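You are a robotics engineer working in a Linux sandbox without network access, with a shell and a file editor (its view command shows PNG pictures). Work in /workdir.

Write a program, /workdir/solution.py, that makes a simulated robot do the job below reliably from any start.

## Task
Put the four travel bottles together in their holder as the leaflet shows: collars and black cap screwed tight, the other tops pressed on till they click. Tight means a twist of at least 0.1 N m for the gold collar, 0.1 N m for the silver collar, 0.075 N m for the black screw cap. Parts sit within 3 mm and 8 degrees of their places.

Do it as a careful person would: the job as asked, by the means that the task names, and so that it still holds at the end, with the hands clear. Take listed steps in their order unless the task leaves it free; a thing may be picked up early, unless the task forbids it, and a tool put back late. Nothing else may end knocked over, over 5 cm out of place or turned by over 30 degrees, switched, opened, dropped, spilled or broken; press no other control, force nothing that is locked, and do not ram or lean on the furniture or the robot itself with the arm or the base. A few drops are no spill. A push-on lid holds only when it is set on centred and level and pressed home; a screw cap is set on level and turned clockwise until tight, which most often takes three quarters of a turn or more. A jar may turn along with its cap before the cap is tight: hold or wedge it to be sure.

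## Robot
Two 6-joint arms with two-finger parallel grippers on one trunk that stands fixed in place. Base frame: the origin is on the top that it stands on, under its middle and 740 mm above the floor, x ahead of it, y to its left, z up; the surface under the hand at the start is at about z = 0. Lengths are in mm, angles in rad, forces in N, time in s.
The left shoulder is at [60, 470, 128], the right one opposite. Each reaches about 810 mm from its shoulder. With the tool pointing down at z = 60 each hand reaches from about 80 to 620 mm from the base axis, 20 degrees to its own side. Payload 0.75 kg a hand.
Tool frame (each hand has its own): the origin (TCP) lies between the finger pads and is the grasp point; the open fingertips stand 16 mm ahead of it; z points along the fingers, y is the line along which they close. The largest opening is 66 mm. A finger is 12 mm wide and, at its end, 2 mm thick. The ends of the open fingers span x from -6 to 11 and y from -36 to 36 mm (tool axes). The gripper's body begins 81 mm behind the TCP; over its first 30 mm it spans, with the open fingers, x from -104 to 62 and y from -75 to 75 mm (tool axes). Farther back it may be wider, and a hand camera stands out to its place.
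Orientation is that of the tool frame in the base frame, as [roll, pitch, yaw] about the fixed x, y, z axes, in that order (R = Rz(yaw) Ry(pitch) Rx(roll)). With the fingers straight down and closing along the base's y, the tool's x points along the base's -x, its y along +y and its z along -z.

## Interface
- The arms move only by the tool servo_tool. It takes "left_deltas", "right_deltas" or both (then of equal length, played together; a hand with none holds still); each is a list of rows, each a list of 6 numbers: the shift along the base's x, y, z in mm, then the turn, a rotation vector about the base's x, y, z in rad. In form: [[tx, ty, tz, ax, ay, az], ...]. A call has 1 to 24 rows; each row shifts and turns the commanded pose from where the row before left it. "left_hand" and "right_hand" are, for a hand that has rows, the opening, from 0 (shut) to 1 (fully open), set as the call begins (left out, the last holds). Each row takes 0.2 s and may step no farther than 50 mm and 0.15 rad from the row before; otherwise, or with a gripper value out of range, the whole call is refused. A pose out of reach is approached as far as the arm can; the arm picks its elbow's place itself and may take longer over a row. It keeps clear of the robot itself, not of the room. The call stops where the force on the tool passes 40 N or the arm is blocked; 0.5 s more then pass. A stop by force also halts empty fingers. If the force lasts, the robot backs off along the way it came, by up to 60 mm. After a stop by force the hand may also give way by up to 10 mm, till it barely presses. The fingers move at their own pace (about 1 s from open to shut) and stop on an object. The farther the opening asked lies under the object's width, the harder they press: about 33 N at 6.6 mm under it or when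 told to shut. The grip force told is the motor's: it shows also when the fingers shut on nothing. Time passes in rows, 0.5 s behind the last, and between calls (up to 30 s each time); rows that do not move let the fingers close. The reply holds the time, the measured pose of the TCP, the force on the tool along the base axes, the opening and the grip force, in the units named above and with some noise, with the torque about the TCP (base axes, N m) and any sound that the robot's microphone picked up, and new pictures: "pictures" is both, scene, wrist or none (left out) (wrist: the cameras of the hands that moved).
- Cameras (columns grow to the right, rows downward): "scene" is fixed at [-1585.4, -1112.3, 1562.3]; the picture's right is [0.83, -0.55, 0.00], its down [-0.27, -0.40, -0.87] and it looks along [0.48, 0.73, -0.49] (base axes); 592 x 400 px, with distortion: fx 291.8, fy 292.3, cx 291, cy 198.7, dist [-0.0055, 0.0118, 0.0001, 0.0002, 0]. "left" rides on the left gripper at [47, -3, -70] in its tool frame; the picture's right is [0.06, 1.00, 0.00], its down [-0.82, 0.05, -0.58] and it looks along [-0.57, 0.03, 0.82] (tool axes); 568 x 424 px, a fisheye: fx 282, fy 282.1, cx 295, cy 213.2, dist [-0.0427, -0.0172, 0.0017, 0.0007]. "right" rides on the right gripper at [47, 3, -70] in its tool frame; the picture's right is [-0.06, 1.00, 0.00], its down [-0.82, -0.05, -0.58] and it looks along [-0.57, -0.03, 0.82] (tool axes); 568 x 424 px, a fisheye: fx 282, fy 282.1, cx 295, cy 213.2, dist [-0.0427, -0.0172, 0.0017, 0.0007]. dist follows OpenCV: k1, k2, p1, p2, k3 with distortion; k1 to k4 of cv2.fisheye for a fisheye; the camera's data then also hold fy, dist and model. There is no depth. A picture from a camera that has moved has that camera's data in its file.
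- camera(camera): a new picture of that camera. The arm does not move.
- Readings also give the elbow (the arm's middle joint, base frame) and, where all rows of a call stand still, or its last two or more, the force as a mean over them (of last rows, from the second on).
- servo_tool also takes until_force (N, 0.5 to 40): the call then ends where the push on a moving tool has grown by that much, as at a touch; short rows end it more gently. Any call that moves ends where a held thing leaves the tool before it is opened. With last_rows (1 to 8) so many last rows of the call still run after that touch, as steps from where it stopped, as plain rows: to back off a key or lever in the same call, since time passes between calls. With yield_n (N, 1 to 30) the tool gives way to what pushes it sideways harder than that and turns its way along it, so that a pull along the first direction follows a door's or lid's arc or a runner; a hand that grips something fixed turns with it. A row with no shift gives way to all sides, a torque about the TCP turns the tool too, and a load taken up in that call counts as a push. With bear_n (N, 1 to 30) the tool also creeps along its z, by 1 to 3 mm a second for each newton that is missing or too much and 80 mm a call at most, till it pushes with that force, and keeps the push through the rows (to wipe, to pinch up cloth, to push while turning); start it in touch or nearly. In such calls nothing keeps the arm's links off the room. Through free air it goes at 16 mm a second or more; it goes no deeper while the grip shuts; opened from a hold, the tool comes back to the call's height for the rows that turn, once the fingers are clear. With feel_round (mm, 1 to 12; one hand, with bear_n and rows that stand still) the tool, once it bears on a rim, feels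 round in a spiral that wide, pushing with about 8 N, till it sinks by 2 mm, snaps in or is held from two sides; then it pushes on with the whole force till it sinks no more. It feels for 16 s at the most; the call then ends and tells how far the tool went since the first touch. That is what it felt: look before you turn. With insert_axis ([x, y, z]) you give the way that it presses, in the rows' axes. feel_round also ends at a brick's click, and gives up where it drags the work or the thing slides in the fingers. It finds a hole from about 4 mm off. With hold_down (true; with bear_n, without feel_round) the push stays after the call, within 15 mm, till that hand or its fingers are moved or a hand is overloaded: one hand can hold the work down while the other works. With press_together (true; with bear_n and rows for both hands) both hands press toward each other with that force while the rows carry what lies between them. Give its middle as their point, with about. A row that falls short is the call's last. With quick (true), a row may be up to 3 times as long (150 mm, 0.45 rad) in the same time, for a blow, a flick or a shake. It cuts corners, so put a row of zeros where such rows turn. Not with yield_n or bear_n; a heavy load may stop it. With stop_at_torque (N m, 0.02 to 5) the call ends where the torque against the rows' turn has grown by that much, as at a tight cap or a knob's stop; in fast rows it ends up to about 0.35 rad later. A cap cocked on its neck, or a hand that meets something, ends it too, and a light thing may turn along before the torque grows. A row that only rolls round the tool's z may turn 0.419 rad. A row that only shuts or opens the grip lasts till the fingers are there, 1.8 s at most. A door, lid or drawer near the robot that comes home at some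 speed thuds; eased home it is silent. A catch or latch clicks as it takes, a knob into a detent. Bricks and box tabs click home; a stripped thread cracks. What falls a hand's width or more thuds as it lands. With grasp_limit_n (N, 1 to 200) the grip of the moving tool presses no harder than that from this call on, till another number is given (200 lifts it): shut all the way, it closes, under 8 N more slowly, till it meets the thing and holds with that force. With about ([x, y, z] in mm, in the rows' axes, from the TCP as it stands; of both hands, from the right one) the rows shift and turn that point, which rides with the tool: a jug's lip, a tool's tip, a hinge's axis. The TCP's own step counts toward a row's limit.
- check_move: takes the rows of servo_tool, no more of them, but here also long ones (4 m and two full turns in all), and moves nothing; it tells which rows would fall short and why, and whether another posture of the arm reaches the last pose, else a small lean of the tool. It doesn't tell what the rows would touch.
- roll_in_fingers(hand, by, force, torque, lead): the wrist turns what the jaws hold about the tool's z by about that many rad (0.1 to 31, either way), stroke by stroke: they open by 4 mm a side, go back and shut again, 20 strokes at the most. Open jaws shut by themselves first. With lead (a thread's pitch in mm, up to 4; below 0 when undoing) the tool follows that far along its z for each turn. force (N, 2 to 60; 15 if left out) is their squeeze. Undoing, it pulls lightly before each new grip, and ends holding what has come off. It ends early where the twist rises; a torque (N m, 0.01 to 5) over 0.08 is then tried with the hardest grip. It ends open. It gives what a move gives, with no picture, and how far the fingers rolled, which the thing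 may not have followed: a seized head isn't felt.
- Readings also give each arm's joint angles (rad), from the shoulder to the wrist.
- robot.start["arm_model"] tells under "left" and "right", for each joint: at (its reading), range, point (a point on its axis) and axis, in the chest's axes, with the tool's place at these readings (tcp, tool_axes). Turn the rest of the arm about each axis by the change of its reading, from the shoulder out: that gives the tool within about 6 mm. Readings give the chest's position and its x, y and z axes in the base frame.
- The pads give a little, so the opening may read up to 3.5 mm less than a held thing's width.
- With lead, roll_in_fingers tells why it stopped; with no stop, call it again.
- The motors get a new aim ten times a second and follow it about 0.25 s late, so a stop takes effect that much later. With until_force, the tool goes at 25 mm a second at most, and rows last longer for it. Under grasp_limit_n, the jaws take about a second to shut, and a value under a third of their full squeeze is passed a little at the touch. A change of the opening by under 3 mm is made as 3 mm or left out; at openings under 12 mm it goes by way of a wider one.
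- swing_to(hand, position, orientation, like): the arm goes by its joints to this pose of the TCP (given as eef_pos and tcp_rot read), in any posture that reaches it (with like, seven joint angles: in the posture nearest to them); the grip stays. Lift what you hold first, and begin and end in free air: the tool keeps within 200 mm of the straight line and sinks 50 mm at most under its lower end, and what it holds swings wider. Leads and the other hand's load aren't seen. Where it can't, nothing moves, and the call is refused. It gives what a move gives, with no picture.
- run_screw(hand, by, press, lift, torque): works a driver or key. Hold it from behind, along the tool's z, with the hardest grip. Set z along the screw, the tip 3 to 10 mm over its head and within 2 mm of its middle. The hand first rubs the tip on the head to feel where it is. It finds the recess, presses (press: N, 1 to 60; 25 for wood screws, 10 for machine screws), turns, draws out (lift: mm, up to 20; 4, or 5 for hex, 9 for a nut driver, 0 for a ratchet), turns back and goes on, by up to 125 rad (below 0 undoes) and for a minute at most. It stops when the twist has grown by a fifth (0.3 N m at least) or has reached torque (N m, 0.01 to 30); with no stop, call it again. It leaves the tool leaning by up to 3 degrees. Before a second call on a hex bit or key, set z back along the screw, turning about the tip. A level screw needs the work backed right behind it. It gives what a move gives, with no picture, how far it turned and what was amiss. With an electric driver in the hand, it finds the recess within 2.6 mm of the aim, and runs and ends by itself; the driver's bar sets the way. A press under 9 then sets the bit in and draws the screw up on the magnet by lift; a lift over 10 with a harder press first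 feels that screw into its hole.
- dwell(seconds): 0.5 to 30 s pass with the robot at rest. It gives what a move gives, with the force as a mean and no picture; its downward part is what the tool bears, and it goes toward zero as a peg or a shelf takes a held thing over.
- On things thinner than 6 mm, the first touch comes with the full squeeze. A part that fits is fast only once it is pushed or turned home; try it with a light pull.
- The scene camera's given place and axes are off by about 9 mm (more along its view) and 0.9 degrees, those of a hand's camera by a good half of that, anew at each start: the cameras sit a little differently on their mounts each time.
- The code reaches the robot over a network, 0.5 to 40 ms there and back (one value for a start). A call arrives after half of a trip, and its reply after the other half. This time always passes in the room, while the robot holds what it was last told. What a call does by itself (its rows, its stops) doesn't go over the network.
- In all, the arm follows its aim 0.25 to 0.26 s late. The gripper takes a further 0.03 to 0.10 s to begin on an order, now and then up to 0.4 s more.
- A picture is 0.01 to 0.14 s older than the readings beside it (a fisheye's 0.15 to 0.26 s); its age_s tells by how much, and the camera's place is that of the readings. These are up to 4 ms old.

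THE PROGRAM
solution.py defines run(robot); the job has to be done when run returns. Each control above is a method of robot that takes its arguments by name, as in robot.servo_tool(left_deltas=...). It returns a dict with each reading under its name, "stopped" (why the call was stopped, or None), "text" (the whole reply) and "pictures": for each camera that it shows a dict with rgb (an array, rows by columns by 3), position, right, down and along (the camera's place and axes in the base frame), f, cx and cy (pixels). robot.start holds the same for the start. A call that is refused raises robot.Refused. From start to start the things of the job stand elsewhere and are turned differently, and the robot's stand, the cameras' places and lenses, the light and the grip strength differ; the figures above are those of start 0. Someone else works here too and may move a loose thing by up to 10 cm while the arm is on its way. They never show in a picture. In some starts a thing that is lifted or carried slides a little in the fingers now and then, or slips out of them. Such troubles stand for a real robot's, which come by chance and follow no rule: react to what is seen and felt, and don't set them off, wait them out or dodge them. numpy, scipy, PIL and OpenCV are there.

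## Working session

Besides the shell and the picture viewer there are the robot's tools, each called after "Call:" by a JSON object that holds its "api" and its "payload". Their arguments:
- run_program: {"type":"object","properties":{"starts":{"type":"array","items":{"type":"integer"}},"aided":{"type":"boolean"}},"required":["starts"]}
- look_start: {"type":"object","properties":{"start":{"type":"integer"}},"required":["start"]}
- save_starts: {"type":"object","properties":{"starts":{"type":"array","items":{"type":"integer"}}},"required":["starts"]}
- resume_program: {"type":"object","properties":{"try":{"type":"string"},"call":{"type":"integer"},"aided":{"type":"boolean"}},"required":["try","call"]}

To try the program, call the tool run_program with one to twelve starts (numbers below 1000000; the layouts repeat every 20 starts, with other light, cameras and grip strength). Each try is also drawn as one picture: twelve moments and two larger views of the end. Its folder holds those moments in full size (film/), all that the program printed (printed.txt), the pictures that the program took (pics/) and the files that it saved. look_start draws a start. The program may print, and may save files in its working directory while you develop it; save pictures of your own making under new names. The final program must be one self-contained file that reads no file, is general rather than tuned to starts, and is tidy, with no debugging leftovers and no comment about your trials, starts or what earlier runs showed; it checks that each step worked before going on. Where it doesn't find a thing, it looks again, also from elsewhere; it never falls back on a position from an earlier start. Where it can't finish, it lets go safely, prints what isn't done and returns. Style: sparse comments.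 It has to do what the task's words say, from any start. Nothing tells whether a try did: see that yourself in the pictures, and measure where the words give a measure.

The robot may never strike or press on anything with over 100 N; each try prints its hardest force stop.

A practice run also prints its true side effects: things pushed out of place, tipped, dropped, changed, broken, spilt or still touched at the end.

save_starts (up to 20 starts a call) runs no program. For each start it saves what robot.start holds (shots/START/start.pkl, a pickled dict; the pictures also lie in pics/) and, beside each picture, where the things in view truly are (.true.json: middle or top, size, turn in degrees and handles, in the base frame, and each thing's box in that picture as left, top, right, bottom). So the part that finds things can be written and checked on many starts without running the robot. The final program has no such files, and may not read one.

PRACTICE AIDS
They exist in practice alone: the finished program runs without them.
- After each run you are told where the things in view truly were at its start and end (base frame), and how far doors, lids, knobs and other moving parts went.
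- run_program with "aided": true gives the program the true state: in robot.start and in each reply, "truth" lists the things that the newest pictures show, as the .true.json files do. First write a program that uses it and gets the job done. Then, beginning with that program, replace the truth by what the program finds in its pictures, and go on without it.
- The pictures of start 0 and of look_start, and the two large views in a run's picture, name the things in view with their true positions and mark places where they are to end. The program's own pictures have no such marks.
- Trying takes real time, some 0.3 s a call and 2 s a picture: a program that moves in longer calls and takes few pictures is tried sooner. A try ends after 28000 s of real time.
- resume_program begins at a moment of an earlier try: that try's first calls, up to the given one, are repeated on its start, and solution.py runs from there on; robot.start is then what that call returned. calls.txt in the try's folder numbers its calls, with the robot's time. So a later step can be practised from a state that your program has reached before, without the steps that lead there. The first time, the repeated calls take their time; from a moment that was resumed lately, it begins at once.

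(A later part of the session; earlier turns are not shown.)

```bash
cd /workdir && for s in 0; do echo "== $s"; grep -v "^   [a-z]" runs/015_start$s/out.txt | cut -c1-210 | tail -n +12; done
```

```text
== 0
[48 102s]    peck 18 (0, 0) z 17.4 F[1 1 8] M[ 0.35  0.05 -0.21] op 14.8 33N (290 -51 z26 yaw120 tilt0) None
[49 103s]     unseen ['dropper bottle'] ['(289 -52 z30 yaw120 tilt0)']
[51 105s]    peck 18 (0, 0) z 17.9 F[0 0 7] M[ 0.29  0.05 -0.18] op 14.8 33N (290 -52 z26 yaw120 tilt0) None
[52 106s]     unseen ['dropper bottle'] ['(289 -52 z30 yaw120 tilt1)']
[56 110s]    peck 18 (1, 0) z 17.5 F[ 3 -8 11] M[ 0.5  -0.16  0.07] op 14.8 33N (289 -53 z26 yaw120 tilt0) None
[57 112s]     unseen ['dropper bottle'] ['(290 -50 z30 yaw120 tilt1)']
[58 113s]    peck 18 (-1, 0) z 17.6 F[0 0 6] M[ 0.17 -0.12  0.08] op 14.8 33N (290 -50 z26 yaw120 tilt0) None
[59 114s]     unseen ['dropper bottle'] ['(290 -50 z31 yaw120 tilt1)']
[60 116s]    peck 18 (0, 1) z 17.2 F[ 3 -6 10] M[ 0.52 -0.1   0.07] op 14.8 33N (291 -51 z26 yaw120 tilt1) None
[61 117s]     unseen ['dropper bottle'] ['(288 -50 z31 yaw120 tilt1)']
[68 124s]    peck 18 (0, -1) z 17.6 F[ 1 -2  8] M[0.32 0.   0.07] op 14.8 33N (289 -52 z26 yaw120 tilt1) None
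[69 125s]     unseen ['dropper bottle'] ['(289 -52 z30 yaw120 tilt1)']
[71 127s]    peck 18 (2, 0) z 16.4 F[ 3 -4 10] M[ 0.56 -0.12 -0.01] op 14.8 34N (290 -53 z26 yaw120 tilt1) None
[72 128s]     unseen ['dropper bottle'] ['(288 -49 z30 yaw120 tilt1)']
[73 130s]    peck 18 (-2, 0) z 16.6 F[ 4 -6 10] M[ 0.51 -0.11  0.07] op 14.8 34N (289 -50 z26 yaw120 tilt1) None
[74 131s]     unseen ['dropper bottle'] ['(290 -51 z30 yaw120 tilt1)']
[76 133s]    peck 18 (0, 2) z 17.4 F[ 3 -7 10] M[ 0.55 -0.04  0.04] op 14.8 33N (292 -51 z26 yaw120 tilt1) None
[77 134s]     unseen ['dropper bottle'] ['(288 -51 z30 yaw120 tilt1)']
[78 136s]    peck 18 (0, -2) z 16.3 F[ 4 -5 10] M[ 0.42  0.08 -0.18] op 14.8 33N (288 -52 z26 yaw120 tilt1) None
[79 137s]     unseen ['dropper bottle'] ['(289 -54 z30 yaw120 tilt2)']
[80 138s]    peck 18 (3, 0) z 18.1 F[  7 -12   3] M[ 0.2   0.04 -0.03] op 14.8 33N (290 -54 z26 yaw120 tilt2) None
[81 140s]     unseen ['dropper bottle'] ['(288 -47 z28 yaw120 tilt2)']
[82 141s]    peck 18 (-3, 0) z 17.3 F[0 0 5] M[ 0.17  0.09 -0.18] op 14.8 33N (288 -49 z25 yaw120 tilt2) None
[83 142s] TROUBLE Trouble('will not go in') F[-8 13 -3] M[-0.06 -0.07 -0.04] op 14.8 32N
[84 144s]     unseen ['dropper bottle'] ['(289 -51 z46 yaw120 tilt2)']
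[85 145s]     unseen ['dropper bottle'] ['(287 -52 z30 yaw120 tilt2)']
[91 152s]    peck 18 (0, 0) z 17.4 F[ 4 -6 11] M[ 0.5  -0.08  0.08] op 14.8 33N (289 -53 z26 yaw120 tilt2) None
[92 153s]     unseen ['dropper bottle'] ['(291 -52 z32 yaw120 tilt2)']
[97 159s]    peck 18 (0, 0) z 16.9 F[0 2 7] M[ 0.2  -0.04 -0.06] op 14.8 33N (289 -52 z26 yaw120 tilt2) None
[98 160s]     unseen ['dropper bottle'] ['(289 -52 z29 yaw120 tilt2)']
[99 161s]    peck 18 (1, 0) z 17.0 F[ 1 -2  8] M[ 0.37 -0.11  0.04] op 14.8 32N (289 -52 z26 yaw120 tilt2) None
[100 162s]     unseen ['dropper bottle'] ['(289 -49 z29 yaw120 tilt2)']
[105 168s]    peck 18 (-1, 0) z 16.9 F[0 0 6] M[ 0.29 -0.03  0.  ] op 14.8 33N (289 -49 z26 yaw120 tilt2) None
[106 169s]     unseen ['dropper bottle'] ['(290 -50 z29 yaw120 tilt2)']
[107 170s]    peck 18 (0, 1) z 16.5 F[ 3 -6 11] M[ 0.52 -0.17  0.01] op 14.8 33N (290 -51 z26 yaw120 tilt2) None
[108 172s]     unseen ['dropper bottle'] ['(288 -50 z30 yaw120 tilt2)']
[109 173s]    peck 18 (0, -1) z 16.7 F[ 2 -4  8] M[0.48 0.1  0.02] op 14.8 33N (288 -51 z25 yaw120 tilt2) None
[110 174s]     unseen ['dropper bottle'] ['(289 -52 z29 yaw120 tilt2)']
[111 175s]    peck 18 (2, 0) z 17.6 F[-2  2  6] M[ 0.24 -0.16 -0.05] op 14.8 33N (290 -53 z26 yaw120 tilt2) None
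[112 176s]     unseen ['dropper bottle'] ['(288 -48 z30 yaw120 tilt2)']
[113 178s]    peck 18 (-2, 0) z 15.8 F[-2  4  5] M[ 0.19 -0.11 -0.03] op 14.8 33N (288 -48 z25 yaw120 tilt3) None
[114 179s]     unseen ['dropper bottle'] ['(291 -49 z30 yaw120 tilt3)']
[115 180s]    peck 18 (0, 2) z 17.7 F[ 2 -2  8] M[ 0.32 -0.04  0.05] op 14.8 32N (291 -50 z25 yaw120 tilt3) None
[116 182s]     unseen ['dropper bottle'] ['(288 -48 z29 yaw120 tilt4)']
[116 182s]     in hand off [1.9 0.  0.5] 0deg [290 -50 z29 tilt0] (288 -48 z29 yaw120 tilt4)
[121 187s]    peck 18 (0, -2) z 16.7 F[ 4 -7 10] M[ 0.44  0.1  -0.02] op 14.8 33N (287 -51 z25 yaw119 tilt4) None
[122 188s]     unseen ['dropper bottle'] ['(289 -51 z30 yaw119 tilt4)']
[122 188s]     in hand off [1.9 0.  0.5] 0deg [291 -53 z30 tilt0] (289 -51 z30 yaw119 tilt4)
[123 190s]    peck 18 (3, 0) z 16.0 F[ 4 -6 10] M[0.54 0.06 0.  ] op 14.8 33N (288 -52 z25 yaw119 tilt4) None
[124 191s]     unseen ['dropper bottle'] ['(286 -46 z28 yaw120 tilt5)']
[124 191s]     in hand off [1.9 0.  0.5] 0deg [288 -48 z28 tilt0] (286 -46 z28 yaw120 tilt5)
[127 194s]    peck 18 (-3, 0) z 16.8 F[ 4 -5 10] M[ 0.48  0.12 -0.05] op 14.8 34N (287 -47 z24 yaw120 tilt5) None
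[128 196s] TROUBLE Trouble('will not go in') F[-7 13 -3] M[-0.13 -0.03 -0.07] op 14.8 34N
[129 199s]     unseen ['dropper bottle'] ['(162 38 z17 yaw134 tilt6)']
[129 199s]     in hand off [1.9 0.  0.5] 0deg [166 36 z18 tilt0] (162 38 z17 yaw134 tilt6)
[135 207s]     unseen ['dropper bottle'] ['(159 41 z0 yaw135 tilt0)']
[135 207s] TROUBLE Lost('not where it was') F[ 0  0 -6] M[-0.08 -0.04  0.06] op 34.6 0N
[137 212s]   found dropper bottle 0.87 [159 45 z-0 tilt0] (159 41 z0 yaw135 tilt0)
[137 212s] dropper bottle take left 15 [159 45 z-0 tilt0] (159 41 z0 yaw135 tilt0)
[150 236s]   left  [-0.3 -0.4  0. ] (290 -56 z8 yaw-180 tilt0) None
[150 236s] roller bottle take right 0 [358 -83 z-0 tilt0] (357 -87 z0 yaw-92 tilt0)
[165 264s]   left  [ 0.3  0.4 -0. ] (290 -113 z8 yaw-91 tilt0) None
[165 264s] dabber bottle take right 15 [369 68 z-0 tilt0] (369 64 z0 yaw-19 tilt0)
[185 294s]   left  [ 0.2  0.1 -0. ] (290 -170 z8 yaw1 tilt0) None
[185 294s] spray pump take right 0 [351 -298 z8 tilt0] (350 -303 z8 yaw-90 tilt0)
   MOVED 186 perfume box [670.0, 734.0, 63.0] [670.0, -490.0, 63.0] -88.0 -89.0 0
   MOVED 186 perfume box [670.0, -490.0, 63.0] [670.0, -568.0, 63.0] -89.0 -92.0 0
[186 297s]     unseen ['spray bottle'] ['(290 9 z8 yaw180 tilt0)']
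   MOVED 187 perfume box [670.0, -568.0, 63.0] [670.0, -490.0, 63.0] -92.0 -89.0 0
   MOVED 187 perfume box [670.0, -490.0, 63.0] [670.0, -568.0, 63.0] -89.0 -92.0 0
[187 298s]     unseen ['spray bottle'] ['(290 9 z8 yaw180 tilt0)']
   MOVED 188 perfume box [670.0, -568.0, 63.0] [670.0, -490.0, 63.0] -92.0 -89.0 0
   MOVED 188 perfume box [670.0, -490.0, 63.0] [670.0, -568.0, 63.0] -89.0 -92.0 0
   MOVED 189 perfume box [670.0, -568.0, 63.0] [670.0, -490.0, 63.0] -92.0 -89.0 0
   MOVED 189 perfume box [670.0, -490.0, 63.0] [670.0, -568.0, 63.0] -89.0 -92.0 0
   MOVED 190 perfume box [670.0, -568.0, 63.0] [670.0, -490.0, 63.0] -92.0 -89.0 0
   MOVED 190 perfume box [670.0, -490.0, 63.0] [670.0, -568.0, 63.0] -89.0 -92.0 0
[205 326s]   left  [0.4 0.1 1.4] (290 10 z20 yaw-61 tilt0) (290 9 z8 yaw180 tilt0)
[205 326s] pipette take right 0 [351 -343 z12 tilt0] (350 -348 z12 yaw-90 tilt0)
   MOVED 206 perfume box [670.0, -568.0, 63.0] [670.0, -490.0, 63.0] -92.0 -89.0 0
   MOVED 206 perfume box [670.0, -490.0, 63.0] [670.0, -568.0, 63.0] -89.0 -92.0 0
   MOVED 206 perfume box [670.0, -568.0, 63.0] [670.0, -646.0, 55.0] -92.0 -88.0 0
   MOVED 207 perfume box [670.0, -646.0, 55.0] [670.0, -490.0, 63.0] -88.0 -89.0 0
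   MOVED 207 perfume box [670.0, -490.0, 63.0] [670.0, -568.0, 63.0] -89.0 -92.0 0
   MOVED 207 perfume box [670.0, -568.0, 63.0] [670.0, -646.0, 55.0] -92.0 -88.0 0
[207 332s]     unseen ['dropper bottle'] ['(290 -56 z8 yaw-180 tilt0)']
   MOVED 208 perfume box [670.0, -646.0, 55.0] [670.0, -490.0, 63.0] -88.0 -89.0 0
   MOVED 208 perfume box [670.0, -490.0, 63.0] [670.0, -568.0, 63.0] -89.0 -92.0 0
   MOVED 208 perfume box [670.0, -568.0, 63.0] [670.0, -646.0, 55.0] -92.0 -88.0 0
   MOVED 209 perfume box [670.0, -646.0, 55.0] [670.0, -490.0, 63.0] -88.0 -89.0 0
   MOVED 209 perfume box [670.0, -490.0, 63.0] [670.0, -568.0, 63.0] -89.0 -92.0 0
   MOVED 209 perfume box [670.0, -568.0, 63.0] [670.0, -646.0, 55.0] -92.0 -88.0 0
   MOVED 210 perfume box [670.0, -646.0, 55.0] [670.0, -490.0, 63.0] -88.0 -89.0 0
   MOVED 210 perfume box [670.0, -490.0, 63.0] [670.0, -568.0, 63.0] -89.0 -92.0 0
   MOVED 210 perfume box [670.0, -568.0, 63.0] [670.0, -646.0, 55.0] -92.0 -88.0 0
   MOVED 211 perfume box [670.0, -646.0, 55.0] [670.0, -490.0, 63.0] -88.0 -89.0 0
   MOVED 211 perfume box [670.0, -490.0, 63.0] [670.0, -568.0, 63.0] -89.0 -92.0 0
[218 351s]   left  [-0.3 -0.3  1. ] (290 -57 z18 yaw-60 tilt0) (290 -55 z8 yaw-180 tilt0)
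[218 351s] roller ball take right -60 [456 -280 z7 tilt90] (455 -284 z0 yaw-92 tilt90)
   MOVED 219 perfume box [670.0, -568.0, 63.0] [670.0, -490.0, 63.0] -92.0 -89.0 0
   MOVED 219 perfume box [670.0, -490.0, 63.0] [670.0, -568.0, 63.0] -89.0 -92.0 0
   MOVED 219 perfume box [670.0, -568.0, 63.0] [670.0, -646.0, 55.0] -92.0 -88.0 0
[219 354s]     unseen ['roller bottle'] ['(290 -113 z8 yaw-91 tilt0)']
   MOVED 220 perfume box [670.0, -646.0, 55.0] [670.0, -490.0, 63.0] -88.0 -89.0 0
   MOVED 220 perfume box [670.0, -490.0, 63.0] [670.0, -568.0, 63.0] -89.0 -92.0 0
   MOVED 220 perfume box [670.0, -568.0, 63.0] [670.0, -646.0, 55.0] -92.0 -88.0 0
[220 356s]     unseen ['roller bottle'] ['(290 -113 z8 yaw-91 tilt0)']
   MOVED 221 perfume box [670.0, -646.0, 55.0] [670.0, -490.0, 63.0] -88.0 -89.0 0
   MOVED 221 perfume box [670.0, -490.0, 63.0] [670.0, -568.0, 63.0] -89.0 -92.0 0
   MOVED 221 perfume box [670.0, -568.0, 63.0] [670.0, -646.0, 55.0] -92.0 -88.0 0
   MOVED 222 perfume box [670.0, -646.0, 55.0] [670.0, -490.0, 63.0] -88.0 -89.0 0
   MOVED 222 perfume box [670.0, -490.0, 63.0] [670.0, -568.0, 63.0] -89.0 -92.0 0
   MOVED 222 perfume box [670.0, -568.0, 63.0] [670.0, -646.0, 55.0] -92.0 -88.0 0
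   MOVED 223 perfume box [670.0, -646.0, 55.0] [670.0, -490.0, 63.0] -88.0 -89.0 0
   MOVED 223 perfume box [670.0, -490.0, 63.0] [670.0, -568.0, 63.0] -89.0 -92.0 0
   MOVED 223 perfume box [670.0, -568.0, 63.0] [670.0, -646.0, 55.0] -92.0 -88.0 0
   MOVED 224 perfume box [670.0, -646.0, 55.0] [670.0, -490.0, 63.0] -88.0 -89.0 0
   MOVED 224 perfume box [670.0, -490.0, 63.0] [670.0, -568.0, 63.0] -89.0 -92.0 0
   MOVED 224 perfume box [670.0, -568.0, 63.0] [670.0, -646.0, 55.0] -92.0 -88.0 0
[227 370s]     unseen ['roller bottle'] ['(290 -113 z8 yaw-91 tilt0)']
[232 377s]   left  [0.  0.1 1.2] (290 -113 z75 yaw-43 tilt0) (290 -113 z8 yaw-90 tilt0)
[232 377s] roller ball take right 0 [290 -108 z75 tilt0] (290 -113 z75 yaw-43 tilt0)
   TEXT 238 heard: snap
[238 389s]   press True F[ 2  2 22] M[-0.2   0.02 -0.02] op 11.9 33N
[241 393s]   left FAST [-0.1 -0.   0.5] (290 -113 z74 yaw-43 tilt0) (290 -113 z8 yaw-90 tilt0)
[241 393s] glass stopper take right 0 [352 -433 z28 tilt0] (350 -438 z28 yaw-90 tilt0)
   MOVED 242 perfume box [670.0, -646.0, 55.0] [670.0, -490.0, 63.0] -88.0 -89.0 0
   MOVED 242 perfume box [670.0, -490.0, 63.0] [670.0, -568.0, 63.0] -89.0 -92.0 0
   MOVED 242 perfume box [670.0, -568.0, 63.0] [670.0, -646.0, 55.0] -92.0 -88.0 0
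[242 397s]     unseen ['dabber bottle'] ['(290 -170 z8 yaw1 tilt0)']
   MOVED 243 perfume box [670.0, -646.0, 55.0] [670.0, -490.0, 63.0] -88.0 -89.0 0
   MOVED 243 perfume box [670.0, -490.0, 63.0] [670.0, -568.0, 63.0] -89.0 -92.0 0
   MOVED 243 perfume box [670.0, -568.0, 63.0] [670.0, -646.0, 55.0] -92.0 -88.0 0
[243 398s]     unseen ['dabber bottle'] ['(290 -170 z8 yaw1 tilt0)']
   MOVED 244 perfume box [670.0, -646.0, 55.0] [670.0, -490.0, 63.0] -88.0 -89.0 0
   MOVED 244 perfume box [670.0, -490.0, 63.0] [670.0, -568.0, 63.0] -89.0 -92.0 0
   MOVED 244 perfume box [670.0, -568.0, 63.0] [670.0, -646.0, 55.0] -92.0 -88.0 0
   MOVED 245 perfume box [670.0, -646.0, 55.0] [670.0, -490.0, 63.0] -88.0 -89.0 0
   MOVED 245 perfume box [670.0, -490.0, 63.0] [670.0, -568.0, 63.0] -89.0 -92.0 0
   MOVED 245 perfume box [670.0, -568.0, 63.0] [670.0, -646.0, 55.0] -92.0 -88.0 0
   MOVED 246 perfume box [670.0, -646.0, 55.0] [670.0, -490.0, 63.0] -88.0 -89.0 0
   MOVED 246 perfume box [670.0, -490.0, 63.0] [670.0, -568.0, 63.0] -89.0 -92.0 0
   MOVED 246 perfume box [670.0, -568.0, 63.0] [670.0, -646.0, 55.0] -92.0 -88.0 0
   MOVED 247 perfume box [670.0, -646.0, 55.0] [670.0, -490.0, 63.0] -88.0 -89.0 0
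   MOVED 247 perfume box [670.0, -490.0, 63.0] [670.0, -568.0, 63.0] -89.0 -92.0 0
   MOVED 247 perfume box [670.0, -568.0, 63.0] [670.0, -646.0, 55.0] -92.0 -88.0 0
   MOVED 248 perfume box [670.0, -646.0, 55.0] [670.0, -490.0, 63.0] -88.0 -89.0 0
   MOVED 248 perfume box [670.0, -490.0, 63.0] [670.0, -568.0, 63.0] -89.0 -92.0 0
   MOVED 248 perfume box [670.0, -568.0, 63.0] [670.0, -646.0, 55.0] -92.0 -88.0 0
   MOVED 249 perfume box [670.0, -646.0, 55.0] [670.0, -490.0, 63.0] -88.0 -89.0 0
   MOVED 249 perfume box [670.0, -490.0, 63.0] [670.0, -568.0, 63.0] -89.0 -92.0 0
   MOVED 249 perfume box [670.0, -568.0, 63.0] [670.0, -646.0, 55.0] -92.0 -88.0 0
[250 411s]     in hand off [-1.5 -0.   2. ] 1deg [291 -166 z78 tilt1] (290 -170 z78 yaw-29 tilt1)
[251 413s]     in hand off [-1.6  0.   2.3] 1deg [292 -166 z64 tilt1] (291 -171 z64 yaw-29 tilt0)
[253 416s]     in hand off [-1.6  0.   2.3] 1deg [291 -164 z31 tilt1] (290 -169 z31 yaw-29 tilt1)
   TEXT 260 heard: snap
[260 423s]   press True F[-1 -1 19] M[-0.03  0.1   0.02] op 16.6 33N
[263 428s]     unseen ['glass stopper'] ['(290 -170 z20 yaw-30 tilt0)']
[264 430s]   left FAST [-0.3  0.3 -0.2] (290 -170 z20 yaw-30 tilt0) (290 -170 z8 yaw1 tilt0)
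[264 430s] gold collar take right 15 [553 -348 z-0 tilt0] (553 -352 z0 yaw139 tilt0)
   MOVED 265 perfume box [670.0, -646.0, 55.0] [670.0, -490.0, 63.0] -88.0 -89.0 0
   MOVED 265 perfume box [670.0, -490.0, 63.0] [670.0, -568.0, 63.0] -89.0 -92.0 0
   MOVED 265 perfume box [670.0, -568.0, 63.0] [670.0, -646.0, 55.0] -92.0 -88.0 0
[265 434s]     unseen ['spray bottle', 'spray pump'] ['(290 9 z8 yaw180 tilt0)', '(290 10 z20 yaw-61 tilt0)']
   MOVED 266 perfume box [670.0, -646.0, 55.0] [670.0, -490.0, 63.0] -88.0 -89.0 0
   MOVED 266 perfume box [670.0, -490.0, 63.0] [670.0, -568.0, 63.0] -89.0 -92.0 0
   MOVED 266 perfume box [670.0, -568.0, 63.0] [670.0, -646.0, 55.0] -92.0 -88.0 0
[266 435s]     unseen ['spray bottle', 'spray pump'] ['(290 9 z8 yaw180 tilt0)', '(290 10 z20 yaw-61 tilt0)']
   MOVED 267 perfume box [670.0, -646.0, 55.0] [670.0, -490.0, 63.0] -88.0 -89.0 0
   MOVED 267 perfume box [670.0, -490.0, 63.0] [670.0, -568.0, 63.0] -89.0 -92.0 0
   MOVED 267 perfume box [670.0, -568.0, 63.0] [670.0, -646.0, 55.0] -92.0 -88.0 0
   MOVED 268 perfume box [670.0, -646.0, 55.0] [670.0, -490.0, 63.0] -88.0 -89.0 0
   MOVED 268 perfume box [670.0, -490.0, 63.0] [670.0, -568.0, 63.0] -89.0 -92.0 0
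   MOVED 268 perfume box [670.0, -568.0, 63.0] [670.0, -646.0, 55.0] -92.0 -88.0 0
   MOVED 269 perfume box [670.0, -646.0, 55.0] [670.0, -490.0, 63.0] -88.0 -89.0 0
   MOVED 269 perfume box [670.0, -490.0, 63.0] [670.0, -568.0, 63.0] -89.0 -92.0 0
   MOVED 269 perfume box [670.0, -568.0, 63.0] [670.0, -646.0, 55.0] -92.0 -88.0 0
[275 452s]     unseen ['spray pump'] ['(290 10 z20 yaw-61 tilt0)']
[283 461s]   left  [ 0.9 -0.   4.6] (291 9 z77 yaw-165 tilt0) (291 9 z8 yaw180 tilt0)
[283 461s] gold collar take right 0 [291 14 z78 tilt1] (291 9 z77 yaw-165 tilt0)
[318 500s]   stroke False 30 med 0.14 max 0.19 [0.13 0.13 0.14 0.07 0.15] F[ -7 -14   5] M[ 0.25 -0.07  0.15] op 25.9 33N
[321 505s]   left  [-0.4  0.1  2.6] (290 10 z75 yaw-129 tilt0) (290 10 z8 yaw-180 tilt0)
[321 505s] gold collar take right 0 [290 14 z75 tilt1] (290 10 z75 yaw-129 tilt0)
[351 544s]   stroke True 52 med 0.14 max 0.20 [0.15 0.09 0.2  0.31 0.39] F[0 0 1] M[-0.12 -0.09 -0.14] op 25.6 33N
[354 548s]   left FAST [-0.1 -0.3 -1.4] (290 10 z73 yaw10 tilt0) (290 10 z8 yaw180 tilt0)
[354 548s] silver collar take left 15 [383 151 z-0 tilt0] (383 147 z0 yaw-143 tilt0)
[356 557s]     unseen ['dropper bottle', 'pipette'] ['(290 -55 z8 yaw-180 tilt0)', '(290 -57 z18 yaw-60 tilt0)']
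[357 558s]     unseen ['dropper bottle', 'pipette'] ['(290 -55 z8 yaw-180 tilt0)', '(290 -57 z18 yaw-60 tilt0)']
[366 573s]     unseen ['pipette'] ['(290 -57 z18 yaw-60 tilt0)']
[372 580s]   left  [-0.2  0.1  4.7] (290 -55 z71 yaw-174 tilt0) (290 -55 z8 yaw-180 tilt0)
[372 580s] silver collar take left 0 [290 -51 z72 tilt0] (290 -55 z71 yaw-174 tilt0)
[407 619s]   stroke False 29 med 0.14 max 0.18 [0.1  0.12 0.1  0.14 0.15] F[ 3 -8  9] M[-0.25 -0.02  0.15] op 22.7 33N
[410 623s]     unseen ['pipette'] ['(290 -55 z18 yaw-60 tilt0)']
[410 623s]   left  [ 1.5  2.1 -2.9] (290 -55 z69 yaw-142 tilt0) (290 -55 z8 yaw180 tilt0)
[410 623s] silver collar take left 0 [288 -49 z64 tilt1] (290 -55 z69 yaw-142 tilt0)
[440 661s]   stroke True 50 med 0.14 max 0.18 [0.13 0.08 0.07 0.33 0.3 ] F[-5  9 -5] M[-0.2  -0.07 -0.07] op 22.3 34N
[443 665s]     unseen ['dropper bottle'] ['(290 -55 z8 yaw179 tilt0)']
[443 665s]   left FAST [-5.1  4.5 -0.2] (290 -55 z67 yaw3 tilt0) (290 -55 z8 yaw179 tilt0)
[443 665s]   end? [-0.7  -0.71]
   MOVED 445 perfume box [670.0, -646.0, 55.0] [670.0, -490.0, 63.0] -88.0 -89.0 0
   MOVED 446 black screw cap [347.0, -191.0, 11.0] [390.0, -268.0, 11.0] -135.0 -118.0 90
[446 678s]     unseen ['black screw cap'] ['(390 -268 z-2 yaw-118 tilt90)']
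[446 678s] TROUBLE Lost('not where it was') F[0 1 4] M[-0.13  0.03 -0.12] op 65.9 0N
[450 689s]   found black screw cap 0.83 [391 -264 z11 tilt90] (390 -268 z-2 yaw-118 tilt90)
[450 689s]   end? [-0.88  0.48]
   MOVED 451 perfume box [670.0, -490.0, 63.0] [670.0, -568.0, 63.0] -89.0 -92.0 0
   MOVED 452 perfume box [670.0, -568.0, 63.0] [670.0, -490.0, 63.0] -92.0 -89.0 0
   MOVED 452 perfume box [670.0, -490.0, 63.0] [670.0, -568.0, 63.0] -89.0 -92.0 0
[452 697s]   end: [ 0.88 -0.47]
[452 697s] black screw cap take right 52 [392 -264 z11 tilt90] (390 -268 z-2 yaw-118 tilt90)
   MOVED 453 perfume box [670.0, -568.0, 63.0] [670.0, -490.0, 63.0] -92.0 -89.0 0
   MOVED 453 perfume box [670.0, -490.0, 63.0] [670.0, -568.0, 63.0] -89.0 -92.0 0
   MOVED 454 perfume box [670.0, -568.0, 63.0] [670.0, -490.0, 63.0] -92.0 -89.0 0
[454 705s]     unseen ['roller bottle', 'roller ball'] ['(290 -113 z8 yaw-90 tilt0)', '(290 -113 z74 yaw-43 tilt0)']
   MOVED 455 perfume box [670.0, -490.0, 63.0] [670.0, -568.0, 63.0] -89.0 -92.0 0
[455 707s]     unseen ['roller bottle', 'roller ball'] ['(290 -113 z8 yaw-90 tilt0)', '(290 -113 z74 yaw-43 tilt0)']
   MOVED 456 perfume box [670.0, -568.0, 63.0] [670.0, -490.0, 63.0] -92.0 -89.0 0
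   MOVED 456 perfume box [670.0, -490.0, 63.0] [670.0, -568.0, 63.0] -89.0 -92.0 0
   MOVED 457 perfume box [670.0, -568.0, 63.0] [670.0, -490.0, 63.0] -92.0 -89.0 0
   MOVED 457 perfume box [670.0, -490.0, 63.0] [670.0, -568.0, 63.0] -89.0 -92.0 0
   MOVED 458 perfume box [670.0, -568.0, 63.0] [670.0, -490.0, 63.0] -92.0 -89.0 0
   MOVED 458 perfume box [670.0, -490.0, 63.0] [670.0, -568.0, 63.0] -89.0 -92.0 0
   MOVED 459 perfume box [670.0, -568.0, 63.0] [670.0, -490.0, 63.0] -92.0 -89.0 0
   MOVED 459 perfume box [670.0, -490.0, 63.0] [670.0, -568.0, 63.0] -89.0 -92.0 0
[464 726s]     unseen ['roller ball'] ['(290 -113 z74 yaw-43 tilt0)']
[469 734s]     unseen ['roller ball'] ['(290 -113 z74 yaw-43 tilt0)']
[469 734s]   left  [-0.1 -0.   3.9] (290 -113 z76 yaw-3 tilt0) (290 -113 z8 yaw-90 tilt0)
[469 734s] black screw cap take right 0 [290 -109 z76 tilt0] (290 -113 z76 yaw-3 tilt0)
[470 738s]     unseen ['roller ball'] ['(290 -113 z74 yaw-43 tilt0)']
[471 739s]     unseen ['roller ball'] ['(290 -113 z74 yaw-43 tilt0)']
[503 770s]   stroke False 30 med 0.14 max 0.18 [0.11 0.11 0.11 0.14 0.14] F[1 0 8] M[-0.07  0.05  0.14] op 20.2 33N
[506 775s]     unseen ['roller ball'] ['(290 -113 z74 yaw-44 tilt0)']
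[506 775s]   left  [-0.2  0.1  2. ] (290 -113 z73 yaw33 tilt0) (290 -113 z8 yaw-91 tilt0)
[506 775s] black screw cap take right 0 [290 -109 z74 tilt0] (290 -113 z73 yaw33 tilt0)
[508 785s]     unseen ['roller ball'] ['(290 -113 z74 yaw-44 tilt0)']
[509 786s]     unseen ['roller ball'] ['(290 -113 z74 yaw-44 tilt0)']
[532 810s]   stroke True 50 med 0.14 max 0.19 [0.19 0.14 0.17 0.24 0.3 ] F[-3 -4 -3] M[ 0.17 -0.02 -0.14] op 20.9 33N
[535 814s]     unseen ['roller ball'] ['(290 -113 z74 yaw-44 tilt0)']
[535 814s]   left FAST [-0.  -0.4 -0.7] (290 -113 z72 yaw-175 tilt0) (290 -113 z8 yaw-91 tilt0)
[535 814s] spray head take right 0 [128 -50 z-0 tilt0] (127 -56 z0 yaw-122 tilt0)
[536 817s]     unseen ['spray pump'] ['(290 10 z20 yaw-86 tilt0)']
[537 820s]     unseen ['gold collar', 'spray pump'] ['(290 10 z73 yaw10 tilt0)', '(290 10 z20 yaw-86 tilt0)']
[544 833s]     unseen ['spray pump'] ['(290 10 z20 yaw-86 tilt0)']
[545 834s]     unseen ['spray pump'] ['(290 10 z20 yaw-86 tilt0)']
[550 839s]    peck 7.5 (0, 0) z 7.6 F[ 8 16  5] M[-0.14  0.03 -0.05] op 13.0 33N (290 12 z105 yaw-47 tilt1) (290 11 z8 yaw-180 tilt1)
[551 840s]     unseen ['spray pump'] ['(290 10 z24 yaw-85 tilt1)']
[554 844s]    peck 7.5 (0, 0) z 6.5 F[ 5 13  9] M[-0.13  0.06 -0.01] op 13.0 33N (292 12 z105 yaw-47 tilt1) (291 11 z8 yaw-179 tilt2)
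[555 845s]     unseen ['spray pump'] ['(290 12 z24 yaw-85 tilt2)']
[557 848s]    peck 7.5 (1, 0) z 6.6 F[ 8 16  4] M[-0.06  0.11  0.12] op 13.0 33N (292 15 z105 yaw-47 tilt1) (291 12 z8 yaw-180 tilt4)
[558 849s]     unseen ['spray pump'] ['(290 11 z24 yaw-85 tilt2)']
[559 850s]    peck 7.5 (-1, 0) z 6.6 F[ 6 13  4] M[-0.16 -0.01  0.12] op 13.0 33N (291 14 z105 yaw-47 tilt1) (290 11 z8 yaw-180 tilt2)
[560 851s]     unseen ['spray pump'] ['(290 12 z27 yaw-85 tilt3)']
[561 853s]    peck 7.5 (0, 1) z 6.5 F[ 6 17  6] M[-0.22 -0.01 -0.1 ] op 13.0 33N (290 15 z105 yaw-47 tilt0) (290 12 z8 yaw-180 tilt3)
[562 854s]     unseen ['spray pump'] ['(291 12 z27 yaw-85 tilt3)']
[568 861s]    peck 7.5 (0, -1) z 6.8 F[ 7 13  8] M[-0.13  0.11  0.  ] op 13.0 33N (293 16 z105 yaw-47 tilt1) (291 12 z8 yaw-180 tilt4)
[569 862s]     unseen ['spray pump'] ['(292 14 z26 yaw-86 tilt5)']
[570 863s]    peck 7.5 (2, 0) z 6.7 F[0 1 6] M[-0.16  0.01  0.09] op 13.0 33N (294 19 z106 yaw-48 tilt1) (291 13 z8 yaw180 tilt7)
[571 865s]     unseen ['spray pump'] ['(291 13 z24 yaw-86 tilt4)']
[577 871s]    peck 7.5 (-2, 0) z 7.2 F[ 8 16  3] M[-0.13  0.    0.04] op 13.0 33N (292 14 z105 yaw-49 tilt1) (291 11 z8 yaw180 tilt3)
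[578 872s]     unseen ['spray pump'] ['(290 13 z28 yaw-86 tilt3)']
[585 880s]    peck 7.5 (0, 2) z 6.0 F[ 5 13  2] M[-0.01 -0.1  -0.12] op 13.0 33N (290 16 z105 yaw-47 tilt1) (290 12 z8 yaw-180 tilt4)
[586 881s]     unseen ['spray pump'] ['(291 13 z28 yaw-85 tilt4)']
[593 889s]    peck 7.5 (0, -2) z 6.4 F[ 5 12  7] M[-0.2   0.02  0.12] op 13.0 33N (294 16 z106 yaw-47 tilt1) (292 12 z8 yaw180 tilt4)
[594 890s]     unseen ['spray pump'] ['(292 14 z27 yaw-86 tilt5)']
[600 897s]    peck 7.5 (3, 0) z 7.9 F[4 8 1] M[-0.02  0.03  0.03] op 13.0 32N (295 20 z107 yaw-49 tilt1) (292 13 z8 yaw180 tilt7)
[601 898s]     unseen ['spray pump'] ['(291 13 z25 yaw-86 tilt4)']
[603 901s]    peck 7.5 (-3, 0) z 6.2 F[ 9 16  4] M[-0.15 -0.02  0.07] op 13.0 33N (293 13 z105 yaw-49 tilt1) (291 11 z8 yaw180 tilt2)
[604 902s] TROUBLE Trouble('will not go in') F[ -5 -11  -3] M[-0.13 -0.06 -0.07] op 13.0 33N
[605 905s]     unseen ['spray pump'] ['(291 16 z41 yaw-71 tilt2)']
[606 908s]     unseen ['spray bottle', 'spray pump'] ['(293 14 z26 yaw-157 tilt1)', '(293 14 z38 yaw-63 tilt1)']
   TEXT 613 heard: snap
[613 918s]    peck 7.5 (0, 0) z 19.7 F[ 2  4 24] M[-0.19  0.04  0.04] op 13.0 33N (294 17 z117 yaw-18 tilt0) (294 16 z26 yaw-157 tilt1)
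[614 919s]     unseen ['spray pump'] ['(294 16 z38 yaw-62 tilt0)']
[621 927s]    peck 7.5 (0, 0) z 18.6 F[ 3  5 26] M[-0.23  0.17  0.07] op 13.3 33N (294 17 z117 yaw-17 tilt1) (294 16 z26 yaw-157 tilt1)
[622 929s]     unseen ['spray pump'] ['(294 17 z38 yaw-62 tilt1)']
[629 937s]    peck 7.5 (1, 0) z 18.2 F[ 3  6 28] M[-0.24  0.04 -0.16] op 13.3 33N (294 20 z117 yaw-18 tilt1) (294 18 z26 yaw-157 tilt1)
[630 938s]     unseen ['spray pump'] ['(294 18 z38 yaw-62 tilt0)']
[637 947s]    peck 7.5 (-1, 0) z 17.8 F[ 4  6 27] M[-0.17  0.17  0.03] op 13.3 32N (295 19 z117 yaw-18 tilt1) (295 18 z26 yaw-157 tilt0)
[638 948s]     unseen ['spray pump'] ['(295 19 z38 yaw-62 tilt0)']
[645 956s]    peck 7.5 (0, 1) z 17.7 F[ 4  6 29] M[-0.09  0.19 -0.03] op 13.3 33N (295 19 z117 yaw-18 tilt1) (295 18 z26 yaw-157 tilt0)
[646 958s]     unseen ['spray pump'] ['(295 20 z38 yaw-62 tilt1)']
[653 966s]    peck 7.5 (0, -1) z 17.6 F[-1 -3 22] M[0.16 0.07 0.02] op 13.3 33N (297 21 z117 yaw-19 tilt1) (296 20 z26 yaw-157 tilt1)
[654 968s]     unseen ['spray pump'] ['(295 22 z38 yaw-63 tilt2)']
[661 976s]    peck 7.5 (2, 0) z 16.8 F[ 2  6 27] M[-0.2   0.05  0.08] op 13.0 33N (294 26 z117 yaw-19 tilt2) (295 23 z26 yaw-157 tilt3)
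[662 977s]     unseen ['spray pump'] ['(295 22 z38 yaw-63 tilt0)']
[669 986s]    peck 7.5 (-2, 0) z 15.9 F[ 4  9 28] M[-0.1   0.13  0.14] op 13.0 32N (295 22 z117 yaw-20 tilt3) (295 21 z26 yaw-157 tilt0)
[670 987s]     unseen ['spray pump'] ['(296 22 z38 yaw-63 tilt0)']
[677 995s]    peck 7.5 (0, 2) z 16.7 F[ 4  7 28] M[-0.19 -0.03 -0.1 ] op 13.0 33N (295 22 z117 yaw-20 tilt2) (295 21 z26 yaw-157 tilt0)
[678 997s]     unseen ['spray pump'] ['(296 22 z38 yaw-63 tilt0)']
[685 1005s]    peck 7.5 (0, -2) z 16.9 F[-2 -3 25] M[-0.2   0.   -0.14] op 13.0 33N (297 24 z117 yaw-20 tilt3) (296 22 z26 yaw-157 tilt1)
[686 1006s]     unseen ['spray pump'] ['(295 24 z38 yaw-63 tilt2)']
[693 1015s]    peck 7.5 (3, 0) z 17.0 F[ 3  8 28] M[-0.14  0.03  0.  ] op 13.0 33N (295 28 z117 yaw-20 tilt4) (296 25 z26 yaw-157 tilt3)
[694 1016s]     unseen ['spray pump'] ['(296 22 z38 yaw-62 tilt2)']
[694 1016s]     in hand off [ 0.8 -0.  -2.2] 5deg [295 26 z117 tilt3] (295 22 z116 yaw-19 tilt5)
[701 1025s]    peck 7.5 (-3, 0) z 17.1 F[ 3  7 29] M[-0.08  0.1   0.11] op 13.0 33N (296 24 z117 yaw-19 tilt2) (296 23 z26 yaw-157 tilt0)
[702 1026s] TROUBLE Trouble('will not go in') F[ -5 -12   4] M[ 0.12 -0.13  0.1 ] op 13.0 33N
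   STOP 703 servo_tool stopped in row 11 (right hand): the force on the tool passed its limit at 48 N (the readings are from after the stop); the commanded pose is now the measured one
[703 1030s] TROUBLE Trouble('stopped on the way') F[ 0 -1  0] M[ 0.25 -0.08  0.01] op 11.2 33N
   STOP 704 servo_tool stopped in row 5 (right hand): the force on the tool passed its limit at 49 N (the readings are from after the stop); the commanded pose is now the measured one
[704 1032s] TROUBLE Trouble('stopped on the way') F[-1 -6 -1] M[ 0.22 -0.01  0.  ] op 11.2 33N
   STOP 705 servo_tool stopped in row 5 (right hand): the force on the tool passed its limit at 45 N (the readings are from after the stop); the commanded pose is now the measured one
[705 1034s] TROUBLE Trouble('stopped on the way') F[1 2 2] M[ 0.15 -0.02  0.01] op 11.2 33N
   STOP 706 servo_tool stopped in row 5 (right hand): the force on the tool passed its limit at 43 N (the readings are from after the stop); the commanded pose is now the measured one
[706 1037s] TROUBLE Trouble('stopped on the way') F[1 1 3] M[-0.06  0.01 -0.02] op 11.2 33N
   STOP 707 servo_tool stopped in row 5 (right hand): the force on the tool passed its limit at 45 N (the readings are from after the stop); the commanded pose is now the measured one
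[707 1039s] TROUBLE Trouble('stopped on the way') F[0 3 4] M[-0.15  0.02  0.  ] op 11.2 33N
[707 1039s] FAILED spray head
cpu 37.657696617
```

```bash
cd /workdir && cat > dev/lg.py <<'E'
"""lg.py run [from] [to] [all]: compact log"""
import sys,re
run=sys.argv[1]; a=int(sys.argv[2]) if len(sys.argv)>2 else 0; b=int(sys.argv[3]) if len(sys.argv)>3 else 9999; full=len(sys.argv)>4
n=0; last=None; rep=0
for l in open(f'/workdir/runs/{run}/out.txt'):
    l=l.rstrip(); m=re.match(r'\[(\d+) \d+s\]|\s+(?:MOVED|STOP|TEXT) (\d+)',l)
    if m: n=int(m.group(1) or m.group(2))
    if not a<=n<=b or 'perfume' in l or re.match(r'   [a-z]',l): continue
    if not full and 'unseen' in l: continue
    kind=re.sub(r'[-\d.\s]+','',l)[:14]
    rep=rep+1 if kind==last else 0; last=kind
    if rep>1 and not full: continue
    l=re.sub(r' \d+s\]',']',l); l=re.sub(r' M\[[^\]]*\]','',l) if not full else l
    print(re.sub(r'\s+',' ',l).replace('servo_tool stopped ','').replace('; the commanded pose is now the measured one','').replace(' (the readings are from after the stop)','')[:170])
E
python dev/lg.py 015_start0 18 48 all; echo; python dev/lg.py 015_start12 18 70; echo; python dev/lg.py 015_start1 70
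```

```text
[18] cal True True
[18] spray bottle take left 15 [426 -12 z0 tilt0] (425 -16 z0 yaw166 tilt0)
[38] left [-0. -0.8 -0. ] (290 9 z8 yaw180 tilt0) None
[38] dropper bottle take left 15 [235 16 z-0 tilt0] (235 13 z0 yaw124 tilt0)
[45] unseen ['dropper bottle'] ['(291 -52 z43 yaw120 tilt0)']
[46] unseen ['dropper bottle'] ['(290 -52 z31 yaw120 tilt0)']
[48] peck 18 (0, 0) z 17.4 F[1 1 8] M[ 0.35 0.05 -0.21] op 14.8 33N (290 -51 z26 yaw120 tilt0) None

[18] cal True False
[np.float64(0.95), np.float64(0.86), np.float64(0.83)]
[18] spray bottle take left 0 [208 339 z-0 tilt0] (211 337 z0 yaw132 tilt0)
[30] left [ 0.2 -0.3 -0. ] (240 9 z8 yaw90 tilt0) None
[30] dropper bottle take left 0 [369 244 z-0 tilt0] (372 242 z0 yaw95 tilt0)
[44] left [-0.1 -0.5 -0. ] (240 -56 z8 yaw90 tilt0) None
[44] roller bottle take left 15 [322 103 z-0 tilt0] (324 101 z0 yaw-160 tilt0)
[50] TROUBLE Trouble('missed') F[ 0 -1 -6] op 31.9 0N
[51] roller bottle take left 15 [322 102 z-0 tilt0] (322 100 z0 yaw-141 tilt0)
[57] TROUBLE Trouble('missed') F[-1 0 -6] op 32.9 0N
[58] roller bottle take left 15 [319 100 z-0 tilt0] (320 99 z0 yaw-137 tilt0)
[65] TROUBLE Trouble('missed') F[ 0 0 -6] op 32.7 0N
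[66] roller bottle take left 15 [319 100 z-1 tilt0] (319 99 z0 yaw-131 tilt0)
[67] TROUBLE Trouble('not as it was') F[-1 -2 3] op 31.9 0N
[68] roller bottle take left 15 [317 100 z-1 tilt0] (319 99 z0 yaw-131 tilt0)

[75] left [ 0.1 -0.6 -0. ] (290 -21 z8 yaw180 tilt0) None
[75] spray pump take left -60 [348 -154 z8 tilt0] (350 -153 z8 yaw-90 tilt0)
[85] in hand off [-2.3 -0.1 1.3] 0deg [290 159 z86 tilt0] (290 161 z85 yaw60 tilt0)
[87] in hand off [-2.3 -0.1 1.3] 0deg [290 159 z32 tilt0] (289 160 z31 yaw60 tilt0)
[92] left [0.2 0. 0.7] (290 160 z20 yaw60 tilt0) (290 160 z8 yaw0 tilt0)
[92] pipette take right -30 [347 -199 z12 tilt0] (350 -198 z12 yaw-90 tilt0)
[108] left [-0.1 -0.1 1. ] (289 96 z18 yaw29 tilt0) (290 95 z8 yaw90 tilt0)
[108] roller ball take left -60 [256 -169 z7 tilt90] (259 -166 z0 yaw84 tilt90)
 MOVED 111 roller ball [259.0, -166.0, 7.0] [241.0, -217.0, 7.0] 84.0 173.0 90
[111] TROUBLE Lost('not where it was') F[ 0 -2 3] op 32.5 0N
[114] found roller ball 0.83 [238 -219 z7 tilt90] (241 -217 z-3 yaw173 tilt90)
[114] roller ball take right 60 [238 -219 z7 tilt90] (241 -217 z-3 yaw173 tilt90)
[130] left [-0. 0. 1.6] (290 37 z75 yaw121 tilt0) (290 37 z8 yaw1 tilt0)
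[130] roller ball take right 0 [290 36 z76 tilt0] (290 37 z75 yaw121 tilt0)
 STOP 138 in row 4 (right hand): the force on the tool passed its limit at 40 N
[138] press False F[ 6 10 6] op 12.2 27N
[141] left [-0.1 0.1 1.6] (290 37 z75 yaw122 tilt0) (290 37 z8 yaw1 tilt0)
[141] roller ball take right 0 [290 36 z76 tilt0] (290 37 z75 yaw122 tilt0)
 STOP 153 in row 4 (right hand): the force on the tool passed its limit at 40 N
[153] press False F[ 5 11 5] op 12.2 27N
[156] left [-0.1 0.2 1.6] (290 37 z75 yaw125 tilt0) (290 37 z8 yaw1 tilt0)
[156] roller ball take right 0 [290 36 z76 tilt0] (290 37 z75 yaw125 tilt0)
 STOP 165 in row 2 (right hand): the force on the tool passed its limit at 40 N
[165] press False F[ 5 12 5] op 12.1 27N
[168] left [-0.1 0.1 1.6] (290 37 z75 yaw120 tilt0) (290 37 z8 yaw1 tilt0)
[168] roller ball take right 0 [290 35 z75 tilt0] (290 37 z75 yaw120 tilt0)
 TEXT 176 heard: snap
[176] press True F[ 5 13 27] op 12.2 27N
[179] left FAST [-0.1 0. 0.1] (290 36 z74 yaw121 tilt0) (290 36 z8 yaw1 tilt0)
[179] glass stopper take right 0 [347 -289 z28 tilt0] (350 -288 z28 yaw-90 tilt0)
[186] in hand off [-0.4 0. 2.8] 1deg [290 -24 z80 tilt1] (291 -23 z81 yaw-61 tilt1)
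[187] in hand off [-0.7 0. 3.4] 2deg [289 -23 z65 tilt1] (289 -22 z64 yaw-61 tilt0)
 TEXT 195 heard: snap
[195] press True F[ 2 4 19] op 16.6 27N
[198] left FAST [-0. -0. -0.2] (289 -21 z20 yaw-61 tilt0) (289 -21 z8 yaw-180 tilt0)
[198] gold collar take left 0 [127 92 z-0 tilt0] (129 94 z0 yaw-98 tilt0)
[217] left [ 0.2 -0.3 3.2] (290 160 z78 yaw-68 tilt0) (290 160 z8 yaw0 tilt0)
[217] gold collar take left 0 [290 158 z76 tilt1] (290 160 z78 yaw-68 tilt0)
[251] stroke False 28 med 0.12 max 0.19 [0.09 0.08 0.13 0.08 0.09] F[-1 1 6] op 25.4 27N
[254] left [-0.4 -0.1 2. ] (290 160 z75 yaw-14 tilt0) (290 160 z8 yaw-2 tilt0)
[254] gold collar take left 0 [289 158 z75 tilt1] (290 160 z75 yaw-14 tilt0)
[286] stroke True 52 med 0.13 max 0.19 [0.16 0.16 0.19 0.37 0.5 ] F[-1 3 0] op 25.6 27N
[289] left FAST [-0.4 -0.5 0.1] (290 160 z73 yaw107 tilt0) (290 160 z8 yaw0 tilt0)
[289] silver collar take right 15 [434 -56 z-0 tilt0] (436 -53 z0 yaw-11 tilt0)
[308] peck 12 (0, 0) z 14.4 F[ 6 18 4] op 23.2 27N (291 97 z80 yaw-41 tilt0) (290 96 z8 yaw90 tilt0)
[314] left [-0.2 -0.1 4.2] (290 95 z71 yaw-40 tilt0) (290 95 z8 yaw90 tilt0)
[314] silver collar take left 0 [290 94 z71 tilt1] (290 95 z71 yaw-40 tilt0)
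[347] stroke False 28 med 0.12 max 0.17 [0.13 0.11 0.12 0.14 0.09] F[-1 1 6] op 23.0 27N
[350] left [ 0.5 -0.1 2.6] (290 95 z69 yaw6 tilt0) (290 95 z8 yaw89 tilt0)
[350] silver collar take left 0 [290 93 z70 tilt1] (290 95 z69 yaw6 tilt0)
[353] TROUBLE Lost('not where it was') F[ 0 -2 4] op 42.0 0N
[355] found silver collar 0.60 [352 76 z12 tilt90] (290 95 z69 yaw6 tilt0)
[355] TROUBLE Trouble('no way to grip it') F[ 2 -4 -3] op 66.0 0N
[356] TROUBLE Trouble('no way to grip it') F[ 2 -4 -2] op 66.0 0N
[361] FAILED silver collar
cpu 26.07569423
```

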